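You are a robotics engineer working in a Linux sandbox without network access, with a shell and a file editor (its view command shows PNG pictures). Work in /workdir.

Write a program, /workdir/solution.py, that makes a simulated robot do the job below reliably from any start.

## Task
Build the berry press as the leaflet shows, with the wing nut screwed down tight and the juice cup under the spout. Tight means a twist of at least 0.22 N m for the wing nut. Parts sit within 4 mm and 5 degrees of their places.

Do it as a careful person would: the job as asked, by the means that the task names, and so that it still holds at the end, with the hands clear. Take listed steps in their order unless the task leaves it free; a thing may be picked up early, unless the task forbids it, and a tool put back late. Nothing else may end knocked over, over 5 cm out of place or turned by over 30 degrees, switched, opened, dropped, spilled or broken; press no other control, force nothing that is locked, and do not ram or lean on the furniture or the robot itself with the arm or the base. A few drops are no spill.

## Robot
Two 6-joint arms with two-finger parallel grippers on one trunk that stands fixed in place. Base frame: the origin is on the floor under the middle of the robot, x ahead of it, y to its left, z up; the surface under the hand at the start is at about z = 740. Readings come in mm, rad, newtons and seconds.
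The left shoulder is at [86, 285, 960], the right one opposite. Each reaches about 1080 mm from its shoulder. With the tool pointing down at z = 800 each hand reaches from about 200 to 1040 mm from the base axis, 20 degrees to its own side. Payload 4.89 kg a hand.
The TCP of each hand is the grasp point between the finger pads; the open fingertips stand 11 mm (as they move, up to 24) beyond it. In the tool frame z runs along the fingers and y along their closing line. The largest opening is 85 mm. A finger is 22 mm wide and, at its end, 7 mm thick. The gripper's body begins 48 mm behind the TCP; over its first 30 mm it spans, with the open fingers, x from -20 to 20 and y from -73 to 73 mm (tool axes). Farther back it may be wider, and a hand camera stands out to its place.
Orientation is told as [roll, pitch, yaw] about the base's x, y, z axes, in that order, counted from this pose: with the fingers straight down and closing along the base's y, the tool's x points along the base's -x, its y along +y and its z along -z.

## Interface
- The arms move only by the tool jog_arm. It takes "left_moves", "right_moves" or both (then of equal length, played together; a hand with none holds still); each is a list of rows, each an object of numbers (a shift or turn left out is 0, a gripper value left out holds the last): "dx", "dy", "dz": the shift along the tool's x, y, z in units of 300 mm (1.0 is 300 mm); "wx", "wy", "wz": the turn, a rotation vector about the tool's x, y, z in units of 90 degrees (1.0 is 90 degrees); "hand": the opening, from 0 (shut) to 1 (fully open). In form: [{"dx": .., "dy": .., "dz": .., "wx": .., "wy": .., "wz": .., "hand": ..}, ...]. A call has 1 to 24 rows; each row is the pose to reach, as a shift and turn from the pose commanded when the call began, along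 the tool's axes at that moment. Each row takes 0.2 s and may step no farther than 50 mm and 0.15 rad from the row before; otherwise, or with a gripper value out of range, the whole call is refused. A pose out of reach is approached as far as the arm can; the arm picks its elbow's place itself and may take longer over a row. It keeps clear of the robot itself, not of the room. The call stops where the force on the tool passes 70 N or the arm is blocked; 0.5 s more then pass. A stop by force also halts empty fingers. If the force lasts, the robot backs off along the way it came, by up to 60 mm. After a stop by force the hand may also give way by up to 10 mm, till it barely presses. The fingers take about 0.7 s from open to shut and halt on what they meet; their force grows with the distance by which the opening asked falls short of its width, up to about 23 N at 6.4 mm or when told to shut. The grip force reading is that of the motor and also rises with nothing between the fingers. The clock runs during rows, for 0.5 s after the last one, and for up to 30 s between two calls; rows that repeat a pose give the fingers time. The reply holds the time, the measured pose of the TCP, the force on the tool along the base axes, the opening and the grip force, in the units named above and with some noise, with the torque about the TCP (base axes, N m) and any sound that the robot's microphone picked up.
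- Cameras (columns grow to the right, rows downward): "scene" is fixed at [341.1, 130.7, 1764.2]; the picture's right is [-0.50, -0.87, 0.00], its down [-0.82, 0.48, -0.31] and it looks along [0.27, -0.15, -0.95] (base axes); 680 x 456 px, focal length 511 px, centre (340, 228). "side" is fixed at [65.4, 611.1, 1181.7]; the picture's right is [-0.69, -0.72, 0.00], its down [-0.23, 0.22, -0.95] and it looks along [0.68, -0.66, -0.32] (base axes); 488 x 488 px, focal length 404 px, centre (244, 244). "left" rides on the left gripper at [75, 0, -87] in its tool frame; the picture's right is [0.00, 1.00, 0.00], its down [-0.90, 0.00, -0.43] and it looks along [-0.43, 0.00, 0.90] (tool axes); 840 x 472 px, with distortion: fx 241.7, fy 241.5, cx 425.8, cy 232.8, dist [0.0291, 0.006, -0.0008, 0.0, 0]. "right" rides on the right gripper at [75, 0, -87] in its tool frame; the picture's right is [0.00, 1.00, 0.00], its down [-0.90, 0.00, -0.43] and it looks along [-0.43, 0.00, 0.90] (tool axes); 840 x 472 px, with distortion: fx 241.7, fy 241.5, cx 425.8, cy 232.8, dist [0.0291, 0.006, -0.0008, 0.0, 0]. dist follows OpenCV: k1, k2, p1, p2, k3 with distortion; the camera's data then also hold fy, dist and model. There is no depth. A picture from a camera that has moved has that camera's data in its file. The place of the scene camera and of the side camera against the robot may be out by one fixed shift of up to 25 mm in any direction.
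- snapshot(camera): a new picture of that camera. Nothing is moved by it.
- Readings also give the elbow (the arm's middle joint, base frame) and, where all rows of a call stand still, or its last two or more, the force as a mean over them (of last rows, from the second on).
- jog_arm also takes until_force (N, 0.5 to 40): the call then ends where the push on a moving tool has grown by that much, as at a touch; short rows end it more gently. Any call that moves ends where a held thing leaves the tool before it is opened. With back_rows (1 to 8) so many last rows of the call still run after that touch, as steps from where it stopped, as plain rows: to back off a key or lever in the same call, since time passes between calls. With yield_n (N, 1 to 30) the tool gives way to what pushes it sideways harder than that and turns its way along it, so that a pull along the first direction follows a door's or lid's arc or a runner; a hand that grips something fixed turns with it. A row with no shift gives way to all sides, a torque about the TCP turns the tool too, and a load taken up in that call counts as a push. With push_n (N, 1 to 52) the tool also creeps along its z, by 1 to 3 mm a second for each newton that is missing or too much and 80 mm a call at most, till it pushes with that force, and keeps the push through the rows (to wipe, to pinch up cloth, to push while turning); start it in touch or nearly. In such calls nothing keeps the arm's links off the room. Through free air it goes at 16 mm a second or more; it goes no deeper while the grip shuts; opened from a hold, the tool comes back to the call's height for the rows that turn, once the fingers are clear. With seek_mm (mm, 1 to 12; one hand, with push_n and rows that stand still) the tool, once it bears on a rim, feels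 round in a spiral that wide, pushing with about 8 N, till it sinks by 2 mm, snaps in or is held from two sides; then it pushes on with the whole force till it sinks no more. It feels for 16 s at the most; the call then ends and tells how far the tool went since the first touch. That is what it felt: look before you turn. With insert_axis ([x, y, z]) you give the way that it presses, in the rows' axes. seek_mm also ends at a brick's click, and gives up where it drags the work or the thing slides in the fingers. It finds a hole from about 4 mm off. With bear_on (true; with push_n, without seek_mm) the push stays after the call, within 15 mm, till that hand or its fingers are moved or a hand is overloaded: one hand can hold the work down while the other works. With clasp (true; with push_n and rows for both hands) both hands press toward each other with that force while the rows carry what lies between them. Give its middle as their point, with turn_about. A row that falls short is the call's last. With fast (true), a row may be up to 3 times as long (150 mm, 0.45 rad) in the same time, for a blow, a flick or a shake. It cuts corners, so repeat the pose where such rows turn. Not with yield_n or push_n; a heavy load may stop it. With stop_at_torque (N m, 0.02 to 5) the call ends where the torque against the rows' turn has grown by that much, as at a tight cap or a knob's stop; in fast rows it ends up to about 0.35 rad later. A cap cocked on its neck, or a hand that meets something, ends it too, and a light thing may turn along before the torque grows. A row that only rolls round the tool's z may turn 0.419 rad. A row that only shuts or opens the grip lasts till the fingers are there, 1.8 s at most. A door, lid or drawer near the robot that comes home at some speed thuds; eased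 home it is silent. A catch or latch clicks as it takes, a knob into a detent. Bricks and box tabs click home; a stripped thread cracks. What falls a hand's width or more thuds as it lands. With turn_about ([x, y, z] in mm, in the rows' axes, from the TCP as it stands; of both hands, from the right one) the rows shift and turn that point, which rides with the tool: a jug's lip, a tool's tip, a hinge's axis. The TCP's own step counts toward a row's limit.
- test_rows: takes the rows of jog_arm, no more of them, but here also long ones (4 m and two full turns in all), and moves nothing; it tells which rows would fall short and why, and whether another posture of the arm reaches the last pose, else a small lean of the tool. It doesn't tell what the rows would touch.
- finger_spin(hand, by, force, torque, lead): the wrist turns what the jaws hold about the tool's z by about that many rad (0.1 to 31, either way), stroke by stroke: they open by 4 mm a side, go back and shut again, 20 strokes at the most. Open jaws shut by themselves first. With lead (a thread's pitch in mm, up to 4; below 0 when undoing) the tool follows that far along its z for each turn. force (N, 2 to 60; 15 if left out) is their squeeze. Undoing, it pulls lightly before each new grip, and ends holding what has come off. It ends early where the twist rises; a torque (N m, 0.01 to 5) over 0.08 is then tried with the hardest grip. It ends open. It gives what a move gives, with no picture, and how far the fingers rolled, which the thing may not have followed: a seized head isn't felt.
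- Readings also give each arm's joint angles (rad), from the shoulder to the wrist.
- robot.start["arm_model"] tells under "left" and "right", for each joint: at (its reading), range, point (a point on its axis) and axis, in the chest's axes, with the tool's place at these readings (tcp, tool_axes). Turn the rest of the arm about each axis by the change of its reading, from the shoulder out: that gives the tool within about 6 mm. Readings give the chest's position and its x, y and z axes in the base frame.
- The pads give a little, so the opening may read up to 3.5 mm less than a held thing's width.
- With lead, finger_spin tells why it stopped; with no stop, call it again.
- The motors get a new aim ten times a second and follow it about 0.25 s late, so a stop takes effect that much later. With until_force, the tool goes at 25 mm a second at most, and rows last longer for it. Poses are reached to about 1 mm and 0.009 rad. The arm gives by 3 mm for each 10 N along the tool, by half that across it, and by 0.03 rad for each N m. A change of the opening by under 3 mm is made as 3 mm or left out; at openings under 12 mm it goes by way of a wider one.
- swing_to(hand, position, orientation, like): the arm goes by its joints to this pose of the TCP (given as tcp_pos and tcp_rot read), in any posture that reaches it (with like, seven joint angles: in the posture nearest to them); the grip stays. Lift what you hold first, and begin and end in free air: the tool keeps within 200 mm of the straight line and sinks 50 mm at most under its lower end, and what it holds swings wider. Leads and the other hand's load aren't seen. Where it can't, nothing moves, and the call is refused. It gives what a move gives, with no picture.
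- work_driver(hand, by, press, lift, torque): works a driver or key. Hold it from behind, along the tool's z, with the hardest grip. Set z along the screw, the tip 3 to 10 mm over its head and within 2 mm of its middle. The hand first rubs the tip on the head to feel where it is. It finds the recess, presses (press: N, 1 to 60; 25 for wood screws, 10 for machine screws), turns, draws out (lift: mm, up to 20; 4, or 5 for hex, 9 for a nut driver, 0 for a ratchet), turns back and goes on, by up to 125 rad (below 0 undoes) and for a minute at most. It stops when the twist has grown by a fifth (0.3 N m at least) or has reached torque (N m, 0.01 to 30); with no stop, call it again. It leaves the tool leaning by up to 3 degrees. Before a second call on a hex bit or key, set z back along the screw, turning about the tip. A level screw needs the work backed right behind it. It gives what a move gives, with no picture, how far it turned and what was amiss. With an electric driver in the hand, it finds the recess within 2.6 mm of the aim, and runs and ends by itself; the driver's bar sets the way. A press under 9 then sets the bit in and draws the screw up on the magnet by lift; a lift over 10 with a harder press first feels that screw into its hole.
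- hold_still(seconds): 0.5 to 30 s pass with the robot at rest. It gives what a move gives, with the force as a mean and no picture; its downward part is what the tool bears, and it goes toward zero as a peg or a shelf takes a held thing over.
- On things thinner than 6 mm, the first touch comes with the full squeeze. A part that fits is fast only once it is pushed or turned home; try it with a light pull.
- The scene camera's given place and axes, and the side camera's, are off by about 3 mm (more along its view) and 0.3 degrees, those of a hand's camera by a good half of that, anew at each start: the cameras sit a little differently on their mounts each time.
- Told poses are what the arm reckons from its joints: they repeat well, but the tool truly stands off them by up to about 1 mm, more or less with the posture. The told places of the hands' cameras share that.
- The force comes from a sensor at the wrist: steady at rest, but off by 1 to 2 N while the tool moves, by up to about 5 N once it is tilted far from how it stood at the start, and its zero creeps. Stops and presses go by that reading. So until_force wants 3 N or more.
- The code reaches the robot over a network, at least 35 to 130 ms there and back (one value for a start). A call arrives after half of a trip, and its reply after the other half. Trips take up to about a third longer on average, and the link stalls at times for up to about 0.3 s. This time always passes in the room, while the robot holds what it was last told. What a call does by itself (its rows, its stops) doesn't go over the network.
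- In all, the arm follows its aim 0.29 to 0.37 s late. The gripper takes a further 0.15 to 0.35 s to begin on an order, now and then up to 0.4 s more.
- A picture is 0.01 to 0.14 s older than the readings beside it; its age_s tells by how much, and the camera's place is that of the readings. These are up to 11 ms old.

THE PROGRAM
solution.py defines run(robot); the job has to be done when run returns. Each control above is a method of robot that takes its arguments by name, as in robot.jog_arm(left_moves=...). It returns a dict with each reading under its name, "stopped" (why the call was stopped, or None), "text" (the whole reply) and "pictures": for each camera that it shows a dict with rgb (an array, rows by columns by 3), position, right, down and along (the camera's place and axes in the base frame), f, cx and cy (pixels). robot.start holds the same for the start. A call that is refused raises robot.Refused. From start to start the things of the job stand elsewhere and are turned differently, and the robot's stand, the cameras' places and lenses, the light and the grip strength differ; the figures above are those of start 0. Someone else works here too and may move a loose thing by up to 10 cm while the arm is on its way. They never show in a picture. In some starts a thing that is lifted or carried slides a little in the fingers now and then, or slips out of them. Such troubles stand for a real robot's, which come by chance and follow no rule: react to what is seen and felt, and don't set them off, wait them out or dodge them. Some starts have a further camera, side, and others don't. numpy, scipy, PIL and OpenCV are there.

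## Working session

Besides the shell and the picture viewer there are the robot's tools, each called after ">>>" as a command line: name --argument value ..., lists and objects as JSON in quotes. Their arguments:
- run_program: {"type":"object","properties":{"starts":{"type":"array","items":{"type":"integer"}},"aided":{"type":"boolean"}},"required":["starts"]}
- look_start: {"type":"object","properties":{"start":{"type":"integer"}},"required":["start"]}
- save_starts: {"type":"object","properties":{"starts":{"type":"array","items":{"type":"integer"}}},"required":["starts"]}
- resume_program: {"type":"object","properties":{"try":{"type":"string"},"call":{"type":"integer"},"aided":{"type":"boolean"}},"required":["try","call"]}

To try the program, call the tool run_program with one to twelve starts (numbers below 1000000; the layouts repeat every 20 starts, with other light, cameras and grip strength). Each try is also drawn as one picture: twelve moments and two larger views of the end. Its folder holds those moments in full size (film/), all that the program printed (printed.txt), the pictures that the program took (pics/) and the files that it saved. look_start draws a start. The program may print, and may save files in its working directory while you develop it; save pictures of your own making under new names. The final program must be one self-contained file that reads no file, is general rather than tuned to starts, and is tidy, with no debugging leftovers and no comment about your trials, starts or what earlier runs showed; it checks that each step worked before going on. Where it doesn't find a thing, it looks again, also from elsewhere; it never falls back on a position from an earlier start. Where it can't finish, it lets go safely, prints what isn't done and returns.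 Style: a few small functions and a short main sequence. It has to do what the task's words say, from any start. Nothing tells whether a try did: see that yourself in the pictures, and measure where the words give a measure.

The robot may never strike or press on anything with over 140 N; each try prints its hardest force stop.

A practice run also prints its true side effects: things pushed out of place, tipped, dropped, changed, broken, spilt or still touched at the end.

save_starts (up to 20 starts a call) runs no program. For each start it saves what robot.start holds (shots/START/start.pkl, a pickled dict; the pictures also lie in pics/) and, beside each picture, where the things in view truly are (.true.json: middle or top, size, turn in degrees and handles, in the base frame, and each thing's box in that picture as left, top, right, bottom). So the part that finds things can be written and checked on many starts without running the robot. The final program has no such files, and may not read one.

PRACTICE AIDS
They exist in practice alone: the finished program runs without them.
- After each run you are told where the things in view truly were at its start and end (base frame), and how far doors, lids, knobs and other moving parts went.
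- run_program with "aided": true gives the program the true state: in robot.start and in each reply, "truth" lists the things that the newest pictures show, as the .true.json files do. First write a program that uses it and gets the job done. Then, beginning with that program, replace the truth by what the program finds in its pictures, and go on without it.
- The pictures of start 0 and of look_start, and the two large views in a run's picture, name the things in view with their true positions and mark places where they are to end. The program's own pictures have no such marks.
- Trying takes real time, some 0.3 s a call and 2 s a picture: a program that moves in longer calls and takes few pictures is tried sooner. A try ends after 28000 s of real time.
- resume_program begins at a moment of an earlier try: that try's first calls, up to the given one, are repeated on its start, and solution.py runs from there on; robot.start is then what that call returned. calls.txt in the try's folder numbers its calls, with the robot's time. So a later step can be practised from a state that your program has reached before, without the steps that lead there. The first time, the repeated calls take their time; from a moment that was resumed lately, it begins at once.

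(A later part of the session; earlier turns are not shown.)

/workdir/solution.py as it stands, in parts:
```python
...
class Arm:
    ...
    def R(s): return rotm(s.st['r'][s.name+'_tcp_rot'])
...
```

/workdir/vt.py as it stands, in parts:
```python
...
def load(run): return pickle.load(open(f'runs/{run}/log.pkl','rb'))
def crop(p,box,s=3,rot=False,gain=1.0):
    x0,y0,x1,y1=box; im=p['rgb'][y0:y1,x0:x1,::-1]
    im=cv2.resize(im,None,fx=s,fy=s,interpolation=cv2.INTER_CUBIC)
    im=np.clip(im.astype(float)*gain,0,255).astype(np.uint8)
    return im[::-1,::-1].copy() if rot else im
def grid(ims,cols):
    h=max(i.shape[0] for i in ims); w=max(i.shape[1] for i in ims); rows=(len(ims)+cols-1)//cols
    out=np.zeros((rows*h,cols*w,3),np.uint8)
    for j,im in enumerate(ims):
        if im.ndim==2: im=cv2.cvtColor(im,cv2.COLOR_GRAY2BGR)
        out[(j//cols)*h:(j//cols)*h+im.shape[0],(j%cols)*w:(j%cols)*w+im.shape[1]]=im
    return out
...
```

>>> run_program --starts '[0]'

```text
start 0: the program ran to its end; ended at 119 s after 91 calls; force stops 3, the hardest at 84 N; side effects: none; picture: runs/004_start0/film.png
truly, at the start (base frame, mm): press base middle [729.0, 88.0, 858.0], turned -89.0 degrees; stave middle [637.0, 408.0, 807.0], turned -90.0 degrees; stave middle [637.0, 362.0, 807.0], turned -90.0 degrees; stave middle [637.0, 317.0, 807.0], turned -90.0 degrees; stave middle [637.0, 272.0, 807.0], turned -90.0 degrees; stave middle [712.0, 408.0, 807.0], turned -90.0 degrees; stave middle [712.0, 362.0, 807.0], turned -90.0 degrees; stave middle [712.0, 317.0, 807.0], turned -90.0 degrees; stave middle [712.0, 272.0, 807.0], turned -90.0 degrees; stave middle [787.0, 408.0, 807.0], turned -90.0 degrees; stave middle [787.0, 362.0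, 807.0], turned -90.0 degrees; stave middle [787.0, 317.0, 807.0], turned -90.0 degrees; stave middle [787.0, 272.0, 807.0], turned -90.0 degrees; hoop middle [784.0, -180.0, 761.0], turned -90.0 degrees; pressing board middle [647.0, -162.0, 769.0], turned -90.0 degrees; spacer block middle [599.0, -284.0, 766.0], turned -165.0 degrees
truly, at the end (base frame, mm): press base middle [729.0, 88.0, 858.0], turned -89.0 degrees; stave middle [637.0, 408.0, 807.0], turned -90.0 degrees; stave middle [637.0, 362.0, 807.0], turned -90.0 degrees; stave middle [637.0, 317.0, 807.0], turned -90.0 degrees; stave middle [637.0, 272.0, 807.0], turned -90.0 degrees; stave middle [712.0, 408.0, 807.0], turned -90.0 degrees; stave middle [712.0, 362.0, 807.0], turned -90.0 degrees; stave middle [712.0, 317.0, 807.0], turned -90.0 degrees; stave middle [712.0, 272.0, 807.0], turned -90.0 degrees; stave middle [787.0, 408.0, 807.0], turned -90.0 degrees; stave middle [787.0, 362.0, 807.0], turned -90.0 degrees; stave middle [787.0, 317.0, 807.0], turned -90.0 degrees; stave middle [787.0, 272.0, 807.0], turned -90.0 degrees; hoop middle [784.0, -180.0, 761.0], turned -90.0 degrees; pressing board middle [647.0, -162.0, 769.0], turned -90.0 degrees; spacer block middle [599.0, -284.0, 766.0], turned -165.0 degrees
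 719.   116.6 1011.4] [ 719.   116.7 1011.4] None 38.4
rod time: 34.9
left_tcp_pos: [728.1, 124.2, 999.8]
left_tcp_rot: [-0.023, -0.002, 2.983]
left_wrist_force: [0.1, 0.0, 1.0]
left_ft_torque: [-0.01, 0.02, -0.01]
left_grip_width: 0.0
left_finger_force: 18.7
left_joint angles: [0.239, 0.585, 0.0, 1.171, 1.752, 1.593, -3.06]
left_elbow: [286.2, 356.8, 1314.0]
right_tcp_pos: [599.5, -330.1, 1080.0]
right_tcp_rot: [0.001, 0.0, 0.0]
right_wrist_force: [0.5, 0.0, 0.4]
right_ft_torque: [0.01, 0.07, 0.0]
right_grip_width: 85.2
right_finger_force: 0.1
right_joint angles: [-0.084, 0.101, 0.0, 1.625, 1.728, 1.569, -0.084]
right_elbow: [103.0, -417.1, 1383.0]
left joints allow a turn about the tool's z of: [0.0, -6.109]
chest position: [0.1, 0.1, 960.2]
chest axes: [[1.0, 0.0, 0.0], [0.0, 1.0, 0.0], [0.0, 0.0, 1.0]]
stopped in row 7 (left hand): the force on the tool changed by as much as was asked; the commanded pose now lies on the row's line, as far along as the tool got
[728.1, 124.2, 999.8] [0.0, 0.2, 0.4]
R0 [ 748.3  125.5 1012. ] [ 718.9   14.1 1029.9] [ 718.3   14.  1028.3] None 61.6
R1 [ 735.5  106.9 1012. ] [ 717.1   47.9 1025.1] [ 715.4   49.  1027.4] None 65.9
R2 [ 713.6  112.  1012. ] [ 697.6  110.5 1022.1] [ 699.   109.8 1025.1] None 72.8
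R3 [ 735.5  144.1 1012. ] [ 702.3  113.4 1024.9] [ 702.2  113.1 1025. ] None 79.7
R4 [ 713.6  139.  1012. ] [ 702.7  114.3 1023.6] [ 702.8  114.3 1023.7] None 86.0
Rspout [728 -30 850] [728.  -29.2 850.8] [727.8 -29.1 849.9] None 98.9
nut0 [ 582. -162.  830.] [ 581.9 -162.6  830.1] [ 582.  -162.5  830. ] None 109.9
nut1 [ 572. -177.  830.] [ 571.8 -176.8  829.9] [ 571.7 -176.7  829.9] None 119.1
board0 [ 657. -162.  830.] [ 656.7 -162.7  830.2] [ 656.7 -162.8  830.1] None 128.2
board1 [ 647. -177.  830.] [ 647.7 -177.3  830. ] [ 647.5 -177.3  830. ] None 136.2
hoop0 [ 794. -180.  830.] [ 793.6 -178.9  830. ] [ 794.1 -179.5  830. ] None 144.7
hoop1 [ 784. -195.  830.] [ 784.  -195.1  830. ] [ 784.1 -194.8  830. ] None 153.1
washer0 [ 748. -278.  830.] [ 747.4 -278.1  829.8] [ 747.4 -278.   829.7] None 160.7
washer1 [ 738. -293.  830.] [ 738.3 -293.1  830.5] [ 738.2 -293.   830.4] None 169.5
cup0 [ 821. -378.  830.] [ 820.9 -377.8  829.5] [ 820.9 -377.9  829.5] None 177.6
cup1 [ 811. -393.  830.] [ 811.  -393.5  830. ] [ 811.  -393.6  829.9] None 184.4
spacer0 [ 609. -284.  830.] [ 608.7 -284.7  829.6] [ 608.8 -284.8  829.6] None 191.0
spacer1 [ 599. -299.  830.] [ 599.  -298.8  830.2] [ 599.  -298.8  830.2] None 197.3
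```

```bash
cd /workdir; ls runs; cat runs/004*/printed.txt | grep -v -e ^right_ -e chest | cut -c1-170
```

```text
002_start0
003_start0
004_start0
L0 [ 748.3  125.5 1012. ] [ 748.5  126.4 1011.8] [ 747.8  125.5 1011.9] None 7.1
L1 [ 735.5  106.9 1012. ] [ 736.3  106.5 1011.9] [ 736.3  106.6 1012. ] None 11.9
L2 [ 713.6  112.  1012. ] [ 713.2  112.6 1012.3] [ 713.1  112.6 1012.2] None 17.9
L3 [ 735.5  144.1 1012. ] [ 720.7  121.7 1012.3] [ 720.7  121.8 1012.4] None 23.4
L4 [ 713.6  139.  1012. ] [ 720.4  120.7 1012.4] [ 720.4  120.8 1012.4] None 27.2
Llow0 [728.2  60.5 900. ] [ 720.2  118.5 1011.2] [ 720.1  118.5 1011.2] None 31.6
Llow1 [663.3 125.5 900. ] [ 719.   116.6 1011.4] [ 719.   116.7 1011.4] None 38.4
rod time: 34.9
left_tcp_pos: [728.1, 124.2, 999.8]
left_tcp_rot: [-0.023, -0.002, 2.983]
left_wrist_force: [0.1, 0.0, 1.0]
left_ft_torque: [-0.01, 0.02, -0.01]
left_grip_width: 0.0
left_finger_force: 18.7
left_joint angles: [0.239, 0.585, 0.0, 1.171, 1.752, 1.593, -3.06]
left_elbow: [286.2, 356.8, 1314.0]
left joints allow a turn about the tool's z of: [0.0, -6.109]
stopped in row 7 (left hand): the force on the tool changed by as much as was asked; the commanded pose now lies on the row's line, as far along as the tool got
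[728.1, 124.2, 999.8] [0.0, 0.2, 0.4]
R0 [ 748.3  125.5 1012. ] [ 718.9   14.1 1029.9] [ 718.3   14.  1028.3] None 61.6
R1 [ 735.5  106.9 1012. ] [ 717.1   47.9 1025.1] [ 715.4   49.  1027.4] None 65.9
R2 [ 713.6  112.  1012. ] [ 697.6  110.5 1022.1] [ 699.   109.8 1025.1] None 72.8
R3 [ 735.5  144.1 1012. ] [ 702.3  113.4 1024.9] [ 702.2  113.1 1025. ] None 79.7
R4 [ 713.6  139.  1012. ] [ 702.7  114.3 1023.6] [ 702.8  114.3 1023.7] None 86.0
Rspout [728 -30 850] [728.  -29.2 850.8] [727.8 -29.1 849.9] None 98.9
nut0 [ 582. -162.  830.] [ 581.9 -162.6  830.1] [ 582.  -162.5  830. ] None 109.9
nut1 [ 572. -177.  830.] [ 571.8 -176.8  829.9] [ 571.7 -176.7  829.9] None 119.1
board0 [ 657. -162.  830.] [ 656.7 -162.7  830.2] [ 656.7 -162.8  830.1] None 128.2
board1 [ 647. -177.  830.] [ 647.7 -177.3  830. ] [ 647.5 -177.3  830. ] None 136.2
hoop0 [ 794. -180.  830.] [ 793.6 -178.9  830. ] [ 794.1 -179.5  830. ] None 144.7
hoop1 [ 784. -195.  830.] [ 784.  -195.1  830. ] [ 784.1 -194.8  830. ] None 153.1
washer0 [ 748. -278.  830.] [ 747.4 -278.1  829.8] [ 747.4 -278.   829.7] None 160.7
washer1 [ 738. -293.  830.] [ 738.3 -293.1  830.5] [ 738.2 -293.   830.4] None 169.5
cup0 [ 821. -378.  830.] [ 820.9 -377.8  829.5] [ 820.9 -377.9  829.5] None 177.6
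cup1 [ 811. -393.  830.] [ 811.  -393.5  830. ] [ 811.  -393.6  829.9] None 184.4
spacer0 [ 609. -284.  830.] [ 608.7 -284.7  829.6] [ 608.8 -284.8  829.6] None 191.0
spacer1 [ 599. -299.  830.] [ 599.  -298.8  830.2] [ 599.  -298.8  830.2] None 197.3
```

```bash
cd /workdir; python3 -c "
from vt import *
log=load('004_start0')
ims=[crop(log[k],(335,110,515,270),2.3) for k in ['nut0','nut1','board0','board1','washer0','washer1','cup0','cup1','spacer0','spacer1']]
ims.append(crop(log['Rspout'],(335,200,515,360),2.3))
ims.append(crop(log['Lshut'],(335,230,515,390),2.3))
cv2.imwrite('v/a.png',grid(ims,4))
cv2.imwrite('v/b.png',crop(log['L0'],(335,120,515,290),5))
"
```

```text
(no output)
```

View /workdir/v/a.png

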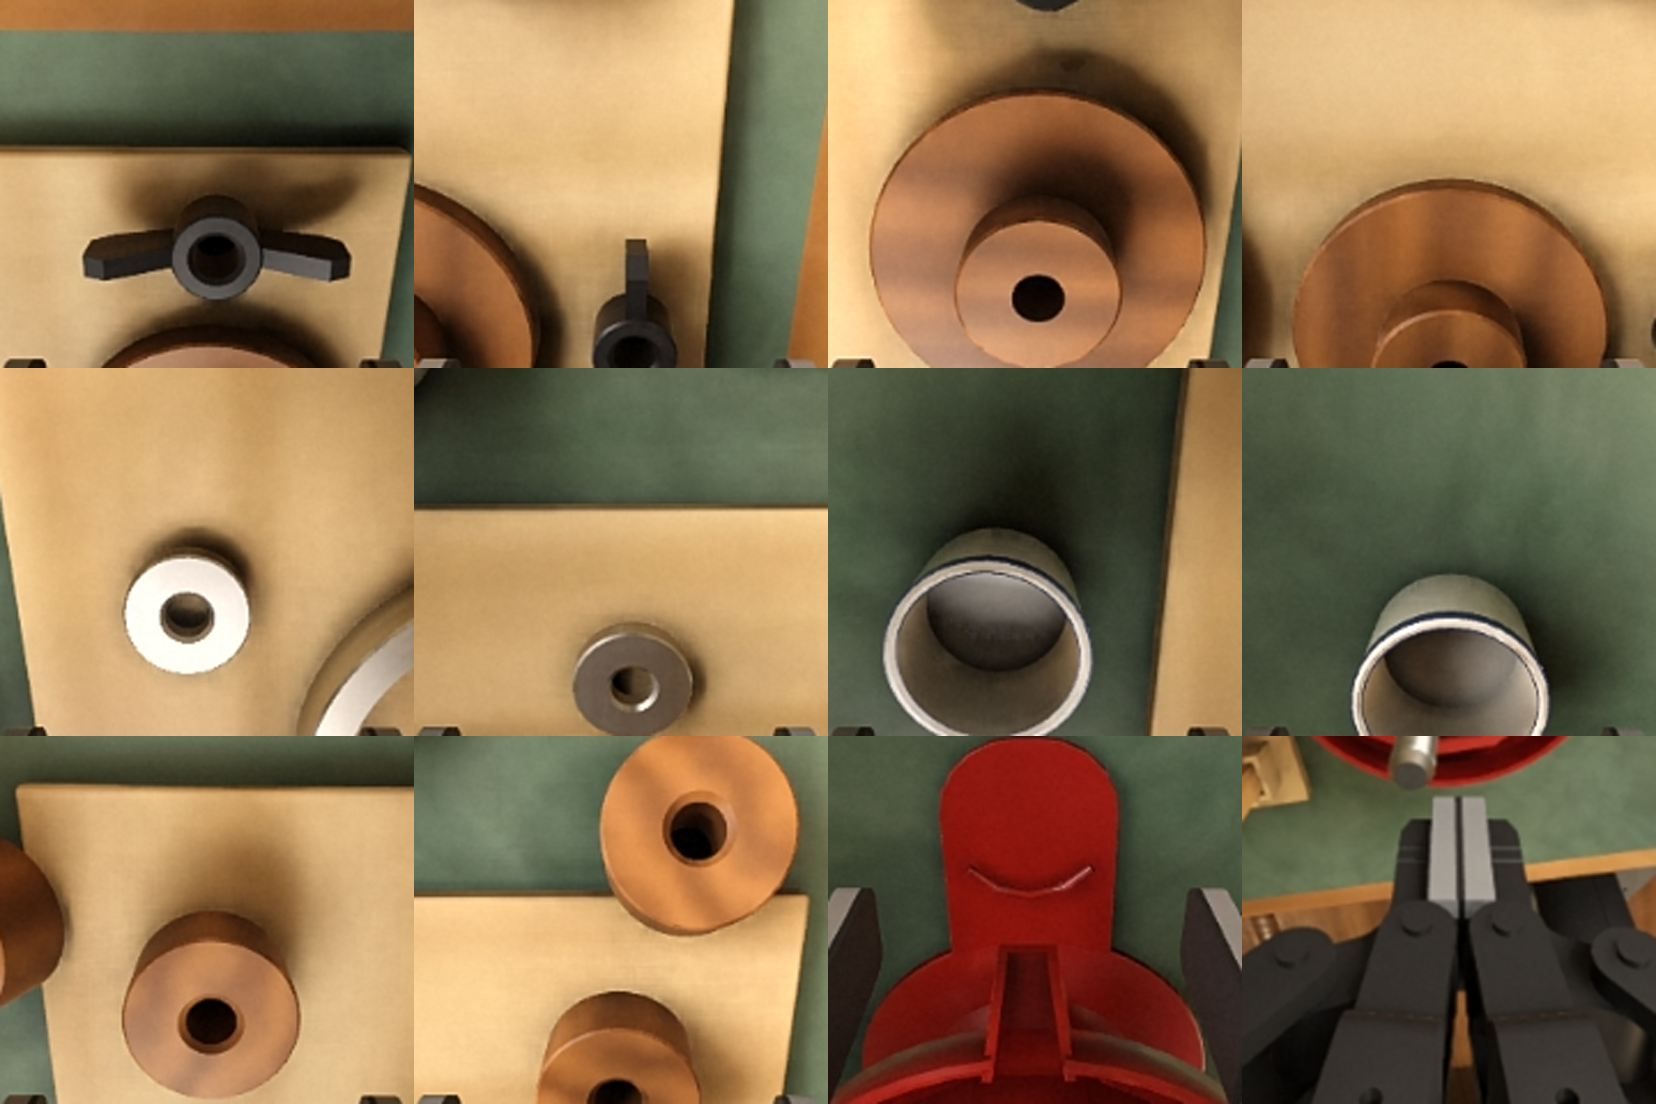

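View /workdir/v/b.png

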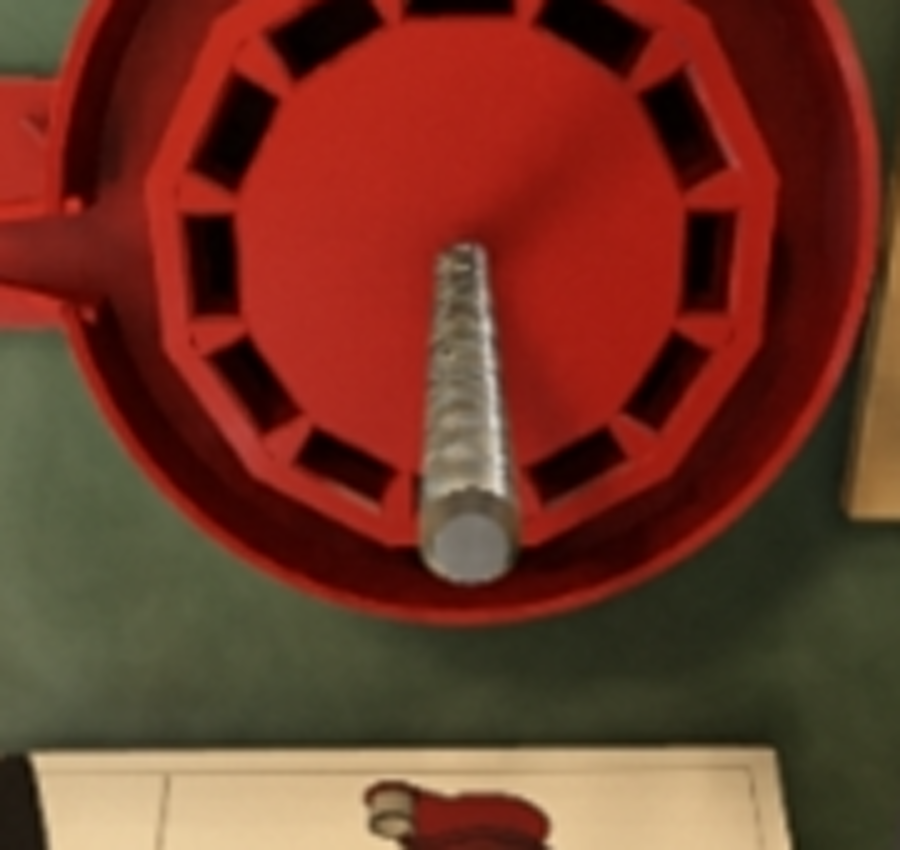

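```bash
cd /workdir; cat > lib1.py <<'EOF'
import numpy as np, cv2, pickle, time
from scipy.spatial.transform import Rotation as Rot, Slerp
DOWN=np.diag([-1.,1.,-1.])
def Rz(a): return Rot.from_rotvec([0,0,a]).as_matrix()
def ori(yaw,pitch=0.,roll=0.): return Rot.from_euler('xyz',[roll,pitch,yaw]).as_matrix()@DOWN
LOG={}
class Hand:
    def __init__(s,robot,name): s.robot=robot; s.name=name; s.take(robot.start)
    def take(s,r):
        n=s.name; s.r=r
        s.pos=np.array(r[n+'_tcp_pos'],float); ro,pi,ya=r[n+'_tcp_rot']; s.ang=np.array([ya,pi,ro]); s.R=ori(*s.ang)
        s.force=np.array(r[n+'_wrist_force']); s.torque=np.array(r[n+'_ft_torque']); s.width=r[n+'_grip_width']; s.ff=r[n+'_finger_force']; return r
    def jog(s,rows,**k): return s.take(s.robot.jog_arm(**{s.name+'_moves':rows},**k))
    def row(s,p,R,hand=None):
        d=s.R.T@(p-s.pos)/300; w=Rot.from_matrix(s.R.T@R).as_rotvec()/(np.pi/2)
        r=dict(zip(('dx','dy','dz','wx','wy','wz'),map(float,np.r_[d,w])))
        if hand is not None: r['hand']=hand/85
        return r
    def move(s,p=None,ang=None,hand=None,step=45,rest=1,**k):
        p=s.pos if p is None else np.array(p,float); ang=s.ang if ang is None else np.r_[ang,0,0][:3]
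        for _ in range(3):
            n=int(max(1,np.ceil(np.linalg.norm(p-s.pos)/step),np.ceil(np.linalg.norm(ang-s.ang)/0.135)))
            m=min(n,22)
            rows=[s.row(s.pos+(p-s.pos)*i/n,ori(*(s.ang+(ang-s.ang)*i/n)),hand) for i in range(1,m+1)]
            r=s.jog(rows+rows[-1:]*rest,**k)
            if r['stopped']: print('STOPPED',r['stopped'],s.pos,s.force); return r
            if m==n: break
        if 'until_force' not in k: assert np.linalg.norm(p-s.pos)<5,(p,s.pos,r['text'])
        return r
    def grip(s,w,n=1): return s.jog([{'hand':w/85}]*n)
    def snap(s,name,cam=None):
        cam=cam or s.name
        p=dict(s.robot.snapshot(camera=cam)['pictures'][cam]); p['tcp']=(s.pos,s.R); p['width']=s.width; LOG[name]=p; return p
    def say(s,t=''): print(t,s.r['time'],s.pos,s.ang.round(3),'F',s.force,'T',s.torque,'w',s.width,s.ff,'|',' / '.join(l for l in s.r['text'].split('\n') if not l.startswith(('left','right','chest','time'))))
EOF
cat > body.py <<'EOF'
def run(robot):
    try: main(robot)
    finally: pickle.dump(LOG,open('log.pkl','wb'))
def main(robot):
    t0=time.time()
    L=Hand(robot,'left'); R=Hand(robot,'right')
    c=np.array([728.3,125.5])
    R.move([600,-330,1080])
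    for i,yaw in enumerate([-2.0,-0.7,0.7,2.0]):
        L.move(np.r_[c,1005]-ori(yaw)[:,0]*(20 if i%2 else 0),[yaw]); L.snap(f'L{i}')
    for i,yaw in enumerate([0]):
        X=ori(yaw)[:,0]
        L.move(np.r_[c,1012]+X*65,[yaw]); L.move(np.r_[c,890]+X*65); L.snap(f'Llow{i}'); L.move(np.r_[c,1012]+X*65)
    L.move([600,380,1050],[0])
    for i,yaw in enumerate([2.0,0.7,-0.7,-2.0]):
        R.move(np.r_[c,1005]-ori(yaw)[:,0]*(20 if i%2 else 0),[yaw]); R.snap(f'R{i}')
    print('t',time.time()-t0)
    # hoop underside
    R.move([784,-240,1005],[0]); R.move([784,-240,830],hand=40); R.snap('hoop_pre')
    R.move([784,-240,780],step=5,until_force=5); R.say('hoop down')
    R.grip(0); R.say('hoop grip'); R.move([784,-240,830]); R.say('lifted'); R.snap('hoop_held')
    R.move([560,-100,1150]); R.say('carried');
    L.move([560,300,1050]); L.move([560,150,1050],[-1.57,-1.57+0.3]); L.say('L'); L.snap('hoop_under')
    L.move([560,80,1110],[-1.57,-1.57+0.3]); L.snap('hoop_under2')
    L.move([560,300,1050]); L.move([600,380,1050],[0])
    R.move([784,-240,830]); R.move([784,-240,770],step=5,until_force=5); R.say('hoop set'); R.grip(40); R.move([784,-240,850])
    print('t',time.time()-t0)
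    # board
    R.move([647,-162,830],[0],hand=70); R.move([647,-162,792],step=5,until_force=5); R.grip(0); R.say('board grip')
    R.move([647,-162,1040]); R.say('up'); R.move(np.r_[c,1030]); R.snap('board_held')
    R.move(np.r_[c,960],step=5,until_force=5); R.say('board in'); R.snap('board_in')
    if not R.r['stopped']:
        R.move(np.r_[c,890],step=5,until_force=5); R.say('board in2'); R.snap('board_in2')
        R.grip(60); R.say('board released'); R.snap('board_rel'); R.move(np.r_[c,1030]); R.snap('board_done')
    R.move([600,-250,1050])
    print('t',time.time()-t0)
EOF
cat lib1.py body.py > solution.py
```

```text
(no output)
```

>>> run_program --starts '[0]' --aided true

```text
start 0: the program crashed; ended at 31 s after 17 calls; force stops 0; side effects: none; picture: runs/005_start0/film.png
truly, at the start (base frame, mm): press base middle [729.0, 88.0, 858.0], turned -89.0 degrees; stave middle [637.0, 408.0, 807.0], turned -90.0 degrees; stave middle [637.0, 362.0, 807.0], turned -90.0 degrees; stave middle [637.0, 317.0, 807.0], turned -90.0 degrees; stave middle [637.0, 272.0, 807.0], turned -90.0 degrees; stave middle [712.0, 408.0, 807.0], turned -90.0 degrees; stave middle [712.0, 362.0, 807.0], turned -90.0 degrees; stave middle [712.0, 317.0, 807.0], turned -90.0 degrees; stave middle [712.0, 272.0, 807.0], turned -90.0 degrees; stave middle [787.0, 408.0, 807.0], turned -90.0 degrees; stave middle [787.0, 362.0, 807.0], turned -90.0 degrees; stave middle [787.0, 317.0, 807.0], turned -90.0 degrees; stave middle [787.0, 272.0, 807.0], turned -90.0 degrees; hoop middle [784.0, -180.0, 761.0], turned -90.0 degrees; pressing board middle [647.0, -162.0, 769.0], turned -90.0 degrees; spacer block middle [599.0, -284.0, 766.0],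 turned -165.0 degrees
truly, at the end (base frame, mm): press base middle [729.0, 88.0, 858.0], turned -89.0 degrees; stave middle [637.0, 408.0, 807.0], turned -90.0 degrees; stave middle [637.0, 362.0, 807.0], turned -90.0 degrees; stave middle [637.0, 317.0, 807.0], turned -90.0 degrees; stave middle [637.0, 272.0, 807.0], turned -90.0 degrees; stave middle [712.0, 408.0, 807.0], turned -90.0 degrees; stave middle [712.0, 362.0, 807.0], turned -90.0 degrees; stave middle [712.0, 317.0, 807.0], turned -90.0 degrees; stave middle [712.0, 272.0, 807.0], turned -90.0 degrees; stave middle [787.0, 408.0, 807.0], turned -90.0 degrees; stave middle [787.0, 362.0, 807.0], turned -90.0 degrees; stave middle [787.0, 317.0, 807.0], turned -90.0 degrees; stave middle [787.0, 272.0, 807.0], turned -90.0 degrees; hoop middle [784.0, -180.0, 761.0], turned -90.0 degrees; pressing board middle [647.0, -162.0, 769.0], turned -90.0 degrees; spacer block middle [599.0, -284.0, 766.0], turned -165.0 degrees
Traceback (most recent call last):
  File "solution.py", line 36, in run
    try: main(robot)
         ~~~~^^^^^^^
  File "solution.py", line 50, in main
    R.move(np.r_[c,1005]-ori(yaw)[:,0]*(20 if i%2 else 0),[yaw]); R.snap(f'R{i}')
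    ~~~~~~^^^^^^^^^^^^^^^^^^^^^^^^^^^^^^^^^^^^^^^^^^^^^^^^^^^^^^
  File "solution.py", line 28, in move
    if 'until_force' not in k: assert np.linalg.norm(p-s.pos)<5,(p,s.pos,r['text'])
                                      ^^^^^^^^^^^^^^^^^^^^^^^^^
AssertionError: (array([ 743.59684375,  138.38435374, 1005.        ]), array([ 739.7,  135.1, 1004.4]), "time: 30.9\nleft_tcp_pos: [599.2, 379.7, 1049.8]\nleft_tcp_rot: [-0.002, -0.004, 0.0]\nleft_wrist_force: [0.2, -0.3, -0.2]\nleft_ft_torque: [0.04, 0.03, 0.0]\nleft_grip_width: 85.2\nleft_finger_force: 0.0\nleft_joint angles: [-0.176, 0.098, 0.0, 1.709, 1.808, 1.569, -0.178]\nleft_elbow: [102.0, 419.8, 1383.1]\nright_tcp_pos: [739.7, 135.1, 1004.4]\nright_tcp_rot: [-0.006, -0.007, 0.897]\nright_wrist_force: [0.5, 0.2, 0.4]\nright_ft_torque: [-0.02, 0.07, 0.0]\nright_grip_width: 85.2\nright_finger_force: 0.1\nright_joint angles: [0.532, 1.194, 0.0, 0.04, 1.243, 1.574, -0.365]\nright_elbow: [396.9, -213.0, 1116.0]\nright hand out of reach, approached as far as the arm can: row 9 (row 9: joint 3 at its end (1 is at the shoulder); short by 3.0 mm and 0.07 rad)\nright joints allow a turn about the tool's z of: [3.316, -2.618]\nchest position: [0.1, 0.1, 960.2]\nchest axes: [[1.0, 0.0, 0.0], [0.0, 1.0, 0.0], [0.0, 0.0, 1.0]]")
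```

```bash
cd /workdir; cat > truth.py <<'EOF'
import json,glob,numpy as np
def truth(i):
    seen={}
    for f in glob.glob(f'shots/{i}/pics/*.true.json'):
        for t in json.load(open(f))['things']: seen[(t['name'],tuple(t['centre']))]=t
    T=list(seen.values()); b=[t for t in T if t['name']=='press base'][0]; a=np.radians(b['yaw'])
    rod=np.array(b['centre'][:2])-37.5*np.array([np.cos(a),np.sin(a)])
    return dict(rod=rod,yaw=a,staves=[t for t in T if t['name']=='stave'],**{t['name'].split()[0]:t for t in T if t['name'] not in('stave','press base')})
if __name__=='__main__':
    Lb=np.array([60,420]); Rb=np.array([60,-420]); n=np.linalg.norm
    for i in range(20):
        t=truth(i); st=np.array([s['centre'][:2] for s in t['staves']])
        print(i,t['rod'].round(),'rod L %d R %d'%(n(t['rod']-Lb),n(t['rod']-Rb)),'staves L max %d'%n(st-Lb,axis=1).max(),*['%s L %d R %d |'%(k,n(np.array(t[k]['centre'][:2])-Lb),n(np.array(t[k]['centre'][:2])-Rb)) for k in('hoop','pressing','spacer')], 'rack gap',round(st[:,1].min()-t['rod'][1]))
EOF
python3 truth.py
```

```text
0 [728. 125.] rod L 730 R 862 staves L max 741 hoop L 940 R 762 | pressing L 826 R 641 | spacer L 886 R 555 | rack gap 147
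1 [852. 263.] rod L 806 R 1045 staves L max 838 hoop L 938 R 911 | pressing L 811 R 799 | spacer L 1085 R 878 | rack gap 160
2 [768. 114.] rod L 771 R 887 staves L max 805 hoop L 979 R 810 | pressing L 862 R 687 | spacer L 1088 R 751 | rack gap 159
3 [620. 126.] rod L 632 R 782 staves L max 644 hoop L 875 R 680 | pressing L 758 R 551 | spacer L 1010 R 688 | rack gap 146
4 [765.  94.] rod L 776 R 873 staves L max 790 hoop L 979 R 810 | pressing L 827 R 630 | spacer L 1090 R 825 | rack gap 178
5 [596.  91.] rod L 628 R 741 staves L max 658 hoop L 865 R 668 | pressing L 758 R 551 | spacer L 959 R 538 | rack gap 182
6 [652. 148.] rod L 650 R 820 staves L max 634 hoop L 837 R 685 | pressing L 727 R 572 | spacer L 964 R 717 | rack gap 175
7 [774. 110.] rod L 777 R 889 staves L max 800 hoop L 1114 R 921 | pressing L 862 R 687 | spacer L 962 R 668 | rack gap 161
8 [709. 116.] rod L 716 R 841 staves L max 746 hoop L 940 R 762 | pressing L 826 R 641 | spacer L 1073 R 704 | rack gap 158
9 [789. 159.] rod L 773 R 930 staves L max 832 hoop L 990 R 873 | pressing L 868 R 752 | spacer L 1127 R 852 | rack gap 164
10 [600. 151.] rod L 603 R 786 staves L max 640 hoop L 847 R 715 | pressing L 721 R 576 | spacer L 963 R 714 | rack gap 173
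11 [671. 219.] rod L 643 R 884 staves L max 732 hoop L 879 R 799 | pressing L 759 R 687 | spacer L 767 R 567 | rack gap 154
12 [852. 107.] rod L 851 R 950 staves L max 886 hoop L 1060 R 906 | pressing L 939 R 780 | spacer L 1167 R 924 | rack gap 167
13 [736.  69.] rod L 761 R 834 staves L max 801 hoop L 1010 R 796 | pressing L 897 R 670 | spacer L 1166 R 843 | rack gap 154
14 [638.  90.] rod L 665 R 771 staves L max 692 hoop L 915 R 740 | pressing L 791 R 595 | spacer L 1057 R 751 | rack gap 182
15 [828. 182.] rod L 804 R 976 staves L max 832 hoop L 1000 R 874 | pressing L 868 R 752 | spacer L 969 R 644 | rack gap 141
16 [646. 165.] rod L 638 R 828 staves L max 634 hoop L 842 R 707 | pressing L 721 R 576 | spacer L 1001 R 644 | rack gap 158
17 [792. 172.] rod L 773 R 942 staves L max 783 hoop L 972 R 852 | pressing L 838 R 714 | spacer L 1103 R 857 | rack gap 151
18 [669. 231.] rod L 637 R 891 staves L max 682 hoop L 839 R 754 | pressing L 721 R 645 | spacer L 959 R 774 | rack gap 142
19 [813. 195.] rod L 786 R 972 staves L max 860 hoop L 963 R 891 | pressing L 839 R 774 | spacer L 992 R 714 | rack gap 178
```

```bash
cd /workdir; cat > body.py <<'EOF'
def run(robot):
    try: main(robot)
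    finally: pickle.dump(LOG,open('log.pkl','wb'))
def main(robot):
    t0=time.time()
    L=Hand(robot,'left'); R=Hand(robot,'right')
    c=np.array([728.3,125.5])
    # hoop underside
    R.move([784,-240,830],[0],hand=40); R.snap('hoop_pre')
    R.move([784,-240,780],step=5,until_force=5); R.say('hoop down')
    R.grip(0); R.say('hoop grip'); R.move([784,-240,830]); R.say('lifted'); R.snap('hoop_held')
    R.move([560,-100,1180]); R.say('carried');
    L.move([560,330,1050]); L.move([560,140,1060],[-1.57,-1.57+0.3]); L.say('L'); L.snap('hoop_under')
    L.move([560,70,1090],[-1.57,-1.57+0.3]); L.snap('hoop_under2')
    L.move([560,330,1050]); L.move([600,380,1050],[0])
    R.move([784,-240,830]); R.move([784,-240,770],step=5,until_force=5); R.say('hoop set'); R.grip(40); R.move([784,-240,850]); R.move([600,-500,1000])
    print('t',time.time()-t0)
    # board
    L.move([560,0,1050],[-0.6]); L.move([647,-162,830],hand=70); L.snap('board_pre'); L.move([647,-162,792],step=5,until_force=5); L.grip(0); L.say('board grip')
    L.move([647,-162,1040]); L.say('up'); L.move(np.r_[c,1030],[0]); L.snap('board_held')
    L.move(np.r_[c,960],step=5,until_force=5); L.say('board in'); L.snap('board_in')
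    if not L.r['stopped']:
        L.move(np.r_[c,890],step=5,until_force=5); L.say('board in2'); L.snap('board_in2')
        L.grip(60); L.say('board released'); L.move(np.r_[c,1010]); L.snap('board_done')
    print('t',time.time()-t0)
    # stave
    L.move([637,272.5,1010],[0],hand=28); L.move([637,272.5,900]); L.snap('stave_pre'); L.move([637,272.5,872],step=5,until_force=5); L.grip(0); L.say('stave grip')
    L.move([637,272.5,920]); L.say('stave up'); L.move([637,272.5,975]); L.snap('stave_held')
    a=np.radians(91); p=c+55.5*np.array([np.cos(a),np.sin(a)])
    L.move(np.r_[p+[0,25],975],[np.radians(1)]); L.snap('stave_hover0');L.move(np.r_[p,965]); L.snap('stave_hover')
    L.move(np.r_[p,915],step=3,until_force=5); L.say('stave in'); L.snap('stave_in'); L.snap('side1','side'); L.snap('scene1','scene')
    L.move(L.pos-[0,0,5],step=1,until_force=15); L.say('stave push')
    L.grip(20); L.say('rel'); L.snap('stave_rel'); L.move(L.pos+[0,0,60]); L.snap('stave_done')
    print('t',time.time()-t0)
EOF
cat lib1.py body.py > solution.py
```

```text
(no output)
```

>>> run_program --starts '[0]' --aided true

```text
start 0: the program ran to its end; ended at 81 s after 55 calls; force stops 0; side effects: none; picture: runs/006_start0/film.png
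truly, at the start (base frame, mm): press base middle [729.0, 88.0, 858.0], turned -89.0 degrees; stave middle [637.0, 408.0, 807.0], turned -90.0 degrees; stave middle [637.0, 362.0, 807.0], turned -90.0 degrees; stave middle [637.0, 317.0, 807.0], turned -90.0 degrees; stave middle [637.0, 272.0, 807.0], turned -90.0 degrees; stave middle [712.0, 408.0, 807.0], turned -90.0 degrees; stave middle [712.0, 362.0, 807.0], turned -90.0 degrees; stave middle [712.0, 317.0, 807.0], turned -90.0 degrees; stave middle [712.0, 272.0, 807.0], turned -90.0 degrees; stave middle [787.0, 408.0, 807.0], turned -90.0 degrees; stave middle [787.0, 362.0, 807.0], turned -90.0 degrees; stave middle [787.0, 317.0, 807.0], turned -90.0 degrees; stave middle [787.0, 272.0, 807.0], turned -90.0 degrees; hoop middle [784.0, -180.0, 761.0], turned -90.0 degrees; pressing board middle [647.0, -162.0, 769.0], turned -90.0 degrees; spacer block middle [599.0, -284.0, 766.0], turned -165.0 degrees
truly, at the end (base frame, mm): press base middle [729.0, 88.0, 858.0], turned -89.0 degrees; stave middle [637.0, 407.0, 807.0], turned -90.0 degrees; stave middle [637.0, 362.0, 807.0], turned -90.0 degrees; stave middle [637.0, 317.0, 807.0], turned -90.0 degrees; stave middle [728.0, 181.0, 857.0], turned -89.0 degrees; stave middle [712.0, 407.0, 807.0], turned -90.0 degrees; stave middle [712.0, 362.0, 807.0], turned -90.0 degrees; stave middle [712.0, 317.0, 807.0], turned -90.0 degrees; stave middle [712.0, 272.0, 807.0], turned -90.0 degrees; stave middle [787.0, 408.0, 807.0], turned -90.0 degrees; stave middle [787.0, 363.0, 807.0], turned -90.0 degrees; stave middle [787.0, 318.0, 807.0], turned -90.0 degrees; stave middle [787.0, 273.0, 807.0], turned -90.0 degrees; hoop middle [783.0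, -180.0, 761.0], turned -90.0 degrees; pressing board middle [729.0, 125.0, 841.0], turned -54.0 degrees; spacer block middle [599.0, -284.0, 766.0], turned -165.0 degrees
0.2  139.8 1060.2] [-1.573 -1.271  0.003] F [0.6 0.3 2.8] T [ 0.27  0.1  -0.12] w 85.2 0.1 | 
STOPPED stopped in row 12 (right hand): the force on the tool changed by as much as was asked; the commanded pose now lies on the row's line, as far along as the tool got [ 784.2 -240.2  779.9] [ 0.9 -0.2  0.8]
hoop set 30.7 [ 784.2 -240.2  779.9] [ 0.    -0.003 -0.001] F [ 0.9 -0.2  0.8] T [-0.04  0.1   0.01] w 13.2 22.7 | stopped in row 12 (right hand): the force on the tool changed by as much as was asked; the commanded pose now lies on the row's line, as far along as the tool got
t 73.02182340621948
board grip 45.9 [ 647.1 -161.9  792.2] [-0.6    0.     0.002] F [ 0.  -0.2  0.2] T [ 0.02 -0.01  0.  ] w 44.0 22.6 | 
up 48.2 [ 647.6 -162.1 1039.9] [-0.6    0.002  0.   ] F [ 0.2  0.2 -1.1] T [-0.02  0.04 -0.01] w 44.0 23.1 | 
board in 54.6 [728.3 125.4 959.9] [-0.002 -0.005  0.002] F [ 0.2 -0.1 -0.8] T [0.03 0.03 0.  ] w 44.0 23.0 | 
STOPPED stopped in row 9 (left hand): the force on the tool changed by as much as was asked; the commanded pose now lies on the row's line, as far along as the tool got [728.5 125.1 927.8] [-0.3  0.2 -0.2]
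board in2 57.1 [728.5 125.1 927.8] [-0.002 -0.007  0.002] F [-0.3  0.2 -0.2] T [-0.02  0.    0.  ] w 44.0 22.5 | stopped in row 9 (left hand): the force on the tool changed by as much as was asked; the commanded pose now lies on the row's line, as far along as the tool got
board released 58.5 [728.5 125.1 927.8] [-0.002 -0.007  0.002] F [0.  0.1 0.2] T [-0.02  0.01 -0.01] w 60.4 0.1 | 
t 123.23876786231995
stave grip 67.2 [636.5 272.8 871.5] [ 0.005  0.002 -0.002] F [ 0.1 -0.1  0.3] T [ 0.    0.   -0.01] w 10.0 22.8 | 
stave up 68.5 [637.3 272.5 920.6] [ 0.005  0.002 -0.002] F [ 0.1  0.1 -0.5] T [-0.01  0.02 -0.01] w 10.0 22.8 | 
STOPPED stopped in row 11 (left hand): the force on the tool changed by as much as was asked; the commanded pose now lies on the row's line, as far along as the tool got [728.1 181.  939.9] [ 0.8 -0.1 -0.4]
stave in 75.7 [728.1 181.  939.9] [0.014 0.004 0.   ] F [ 0.8 -0.1 -0.4] T [ 0.03  0.01 -0.02] w 10.0 22.9 | stopped in row 11 (left hand): the force on the tool changed by as much as was asked; the commanded pose now lies on the row's line, as far along as the tool got
stave push 77.9 [727.9 180.9 935.5] [0.014 0.006 0.   ] F [ 0.1  0.1 -0.4] T [-0.01 -0.01 -0.01] w 10.0 22.9 | 
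rel 79.3 [727.9 180.9 935.5] [0.014 0.006 0.   ] F [ 0.  -0.1 -0.1] T [ 0.02 -0.01  0.  ] w 20.0 0.2 | 
t 170.09440517425537
```

```bash
cd /workdir; cat runs/006*/printed.txt | cut -c1-330 | head -12
```

```text
hoop down 5.6 [ 784.6 -240.   780.4] [ 0.    -0.002  0.001] F [0.3 0.1 0.4] T [-0.02  0.05  0.  ] w 40.4 0.1 | 
hoop grip 7.2 [ 784.5 -240.1  780.4] [ 0.    -0.002  0.   ] F [0.5 0.  0.7] T [-0.13  0.09  0.  ] w 13.2 22.7 | 
lifted 8.5 [ 784.2 -240.   830.6] [ 0.    -0.002  0.   ] F [ 0.2  0.1 -1. ] T [-0.08  0.04 -0.01] w 13.2 22.5 | 
carried 11.6 [ 560.4 -100.2 1179.8] [ 0.    -0.002  0.   ] F [ 0.4 -0.3 -0.8] T [0.   0.05 0.  ] w 13.2 23.2 | 
L 17.0 [ 560.2  139.8 1060.2] [-1.573 -1.271  0.003] F [0.6 0.3 2.8] T [ 0.27  0.1  -0.12] w 85.2 0.1 | 
STOPPED stopped in row 12 (right hand): the force on the tool changed by as much as was asked; the commanded pose now lies on the row's line, as far along as the tool got [ 784.2 -240.2  779.9] [ 0.9 -0.2  0.8]
hoop set 30.7 [ 784.2 -240.2  779.9] [ 0.    -0.003 -0.001] F [ 0.9 -0.2  0.8] T [-0.04  0.1   0.01] w 13.2 22.7 | stopped in row 12 (right hand): the force on the tool changed by as much as was asked; the commanded pose now lies on the row's line, as far along as the tool got
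t 73.02182340621948
board grip 45.9 [ 647.1 -161.9  792.2] [-0.6    0.     0.002] F [ 0.  -0.2  0.2] T [ 0.02 -0.01  0.  ] w 44.0 22.6 | 
up 48.2 [ 647.6 -162.1 1039.9] [-0.6    0.002  0.   ] F [ 0.2  0.2 -1.1] T [-0.02  0.04 -0.01] w 44.0 23.1 | 
board in 54.6 [728.3 125.4 959.9] [-0.002 -0.005  0.002] F [ 0.2 -0.1 -0.8] T [0.03 0.03 0.  ] w 44.0 23.0 | 
STOPPED stopped in row 9 (left hand): the force on the tool changed by as much as was asked; the commanded pose now lies on the row's line, as far along as the tool got [728.5 125.1 927.8] [-0.3  0.2 -0.2]
```

```bash
cd /workdir; python3 -c "
from vt import *
log=load('006_start0')
ims=[crop(log[k],(300,130,550,350),2.2) for k in ['board_held','board_in','stave_pre','stave_held','stave_hover','stave_in']]
cv2.imwrite('v/a.png',grid(ims,3))
ims=[crop(log['hoop_held'],(300,130,650,400),2),crop(log['hoop_under'],(250,100,600,370),2),crop(log['hoop_under2'],(250,130,600,400),2),crop(log['side1'],(100,130,330,310),3)]
cv2.imwrite('v/b.png',grid(ims,2))
"
```

```text
(no output)
```

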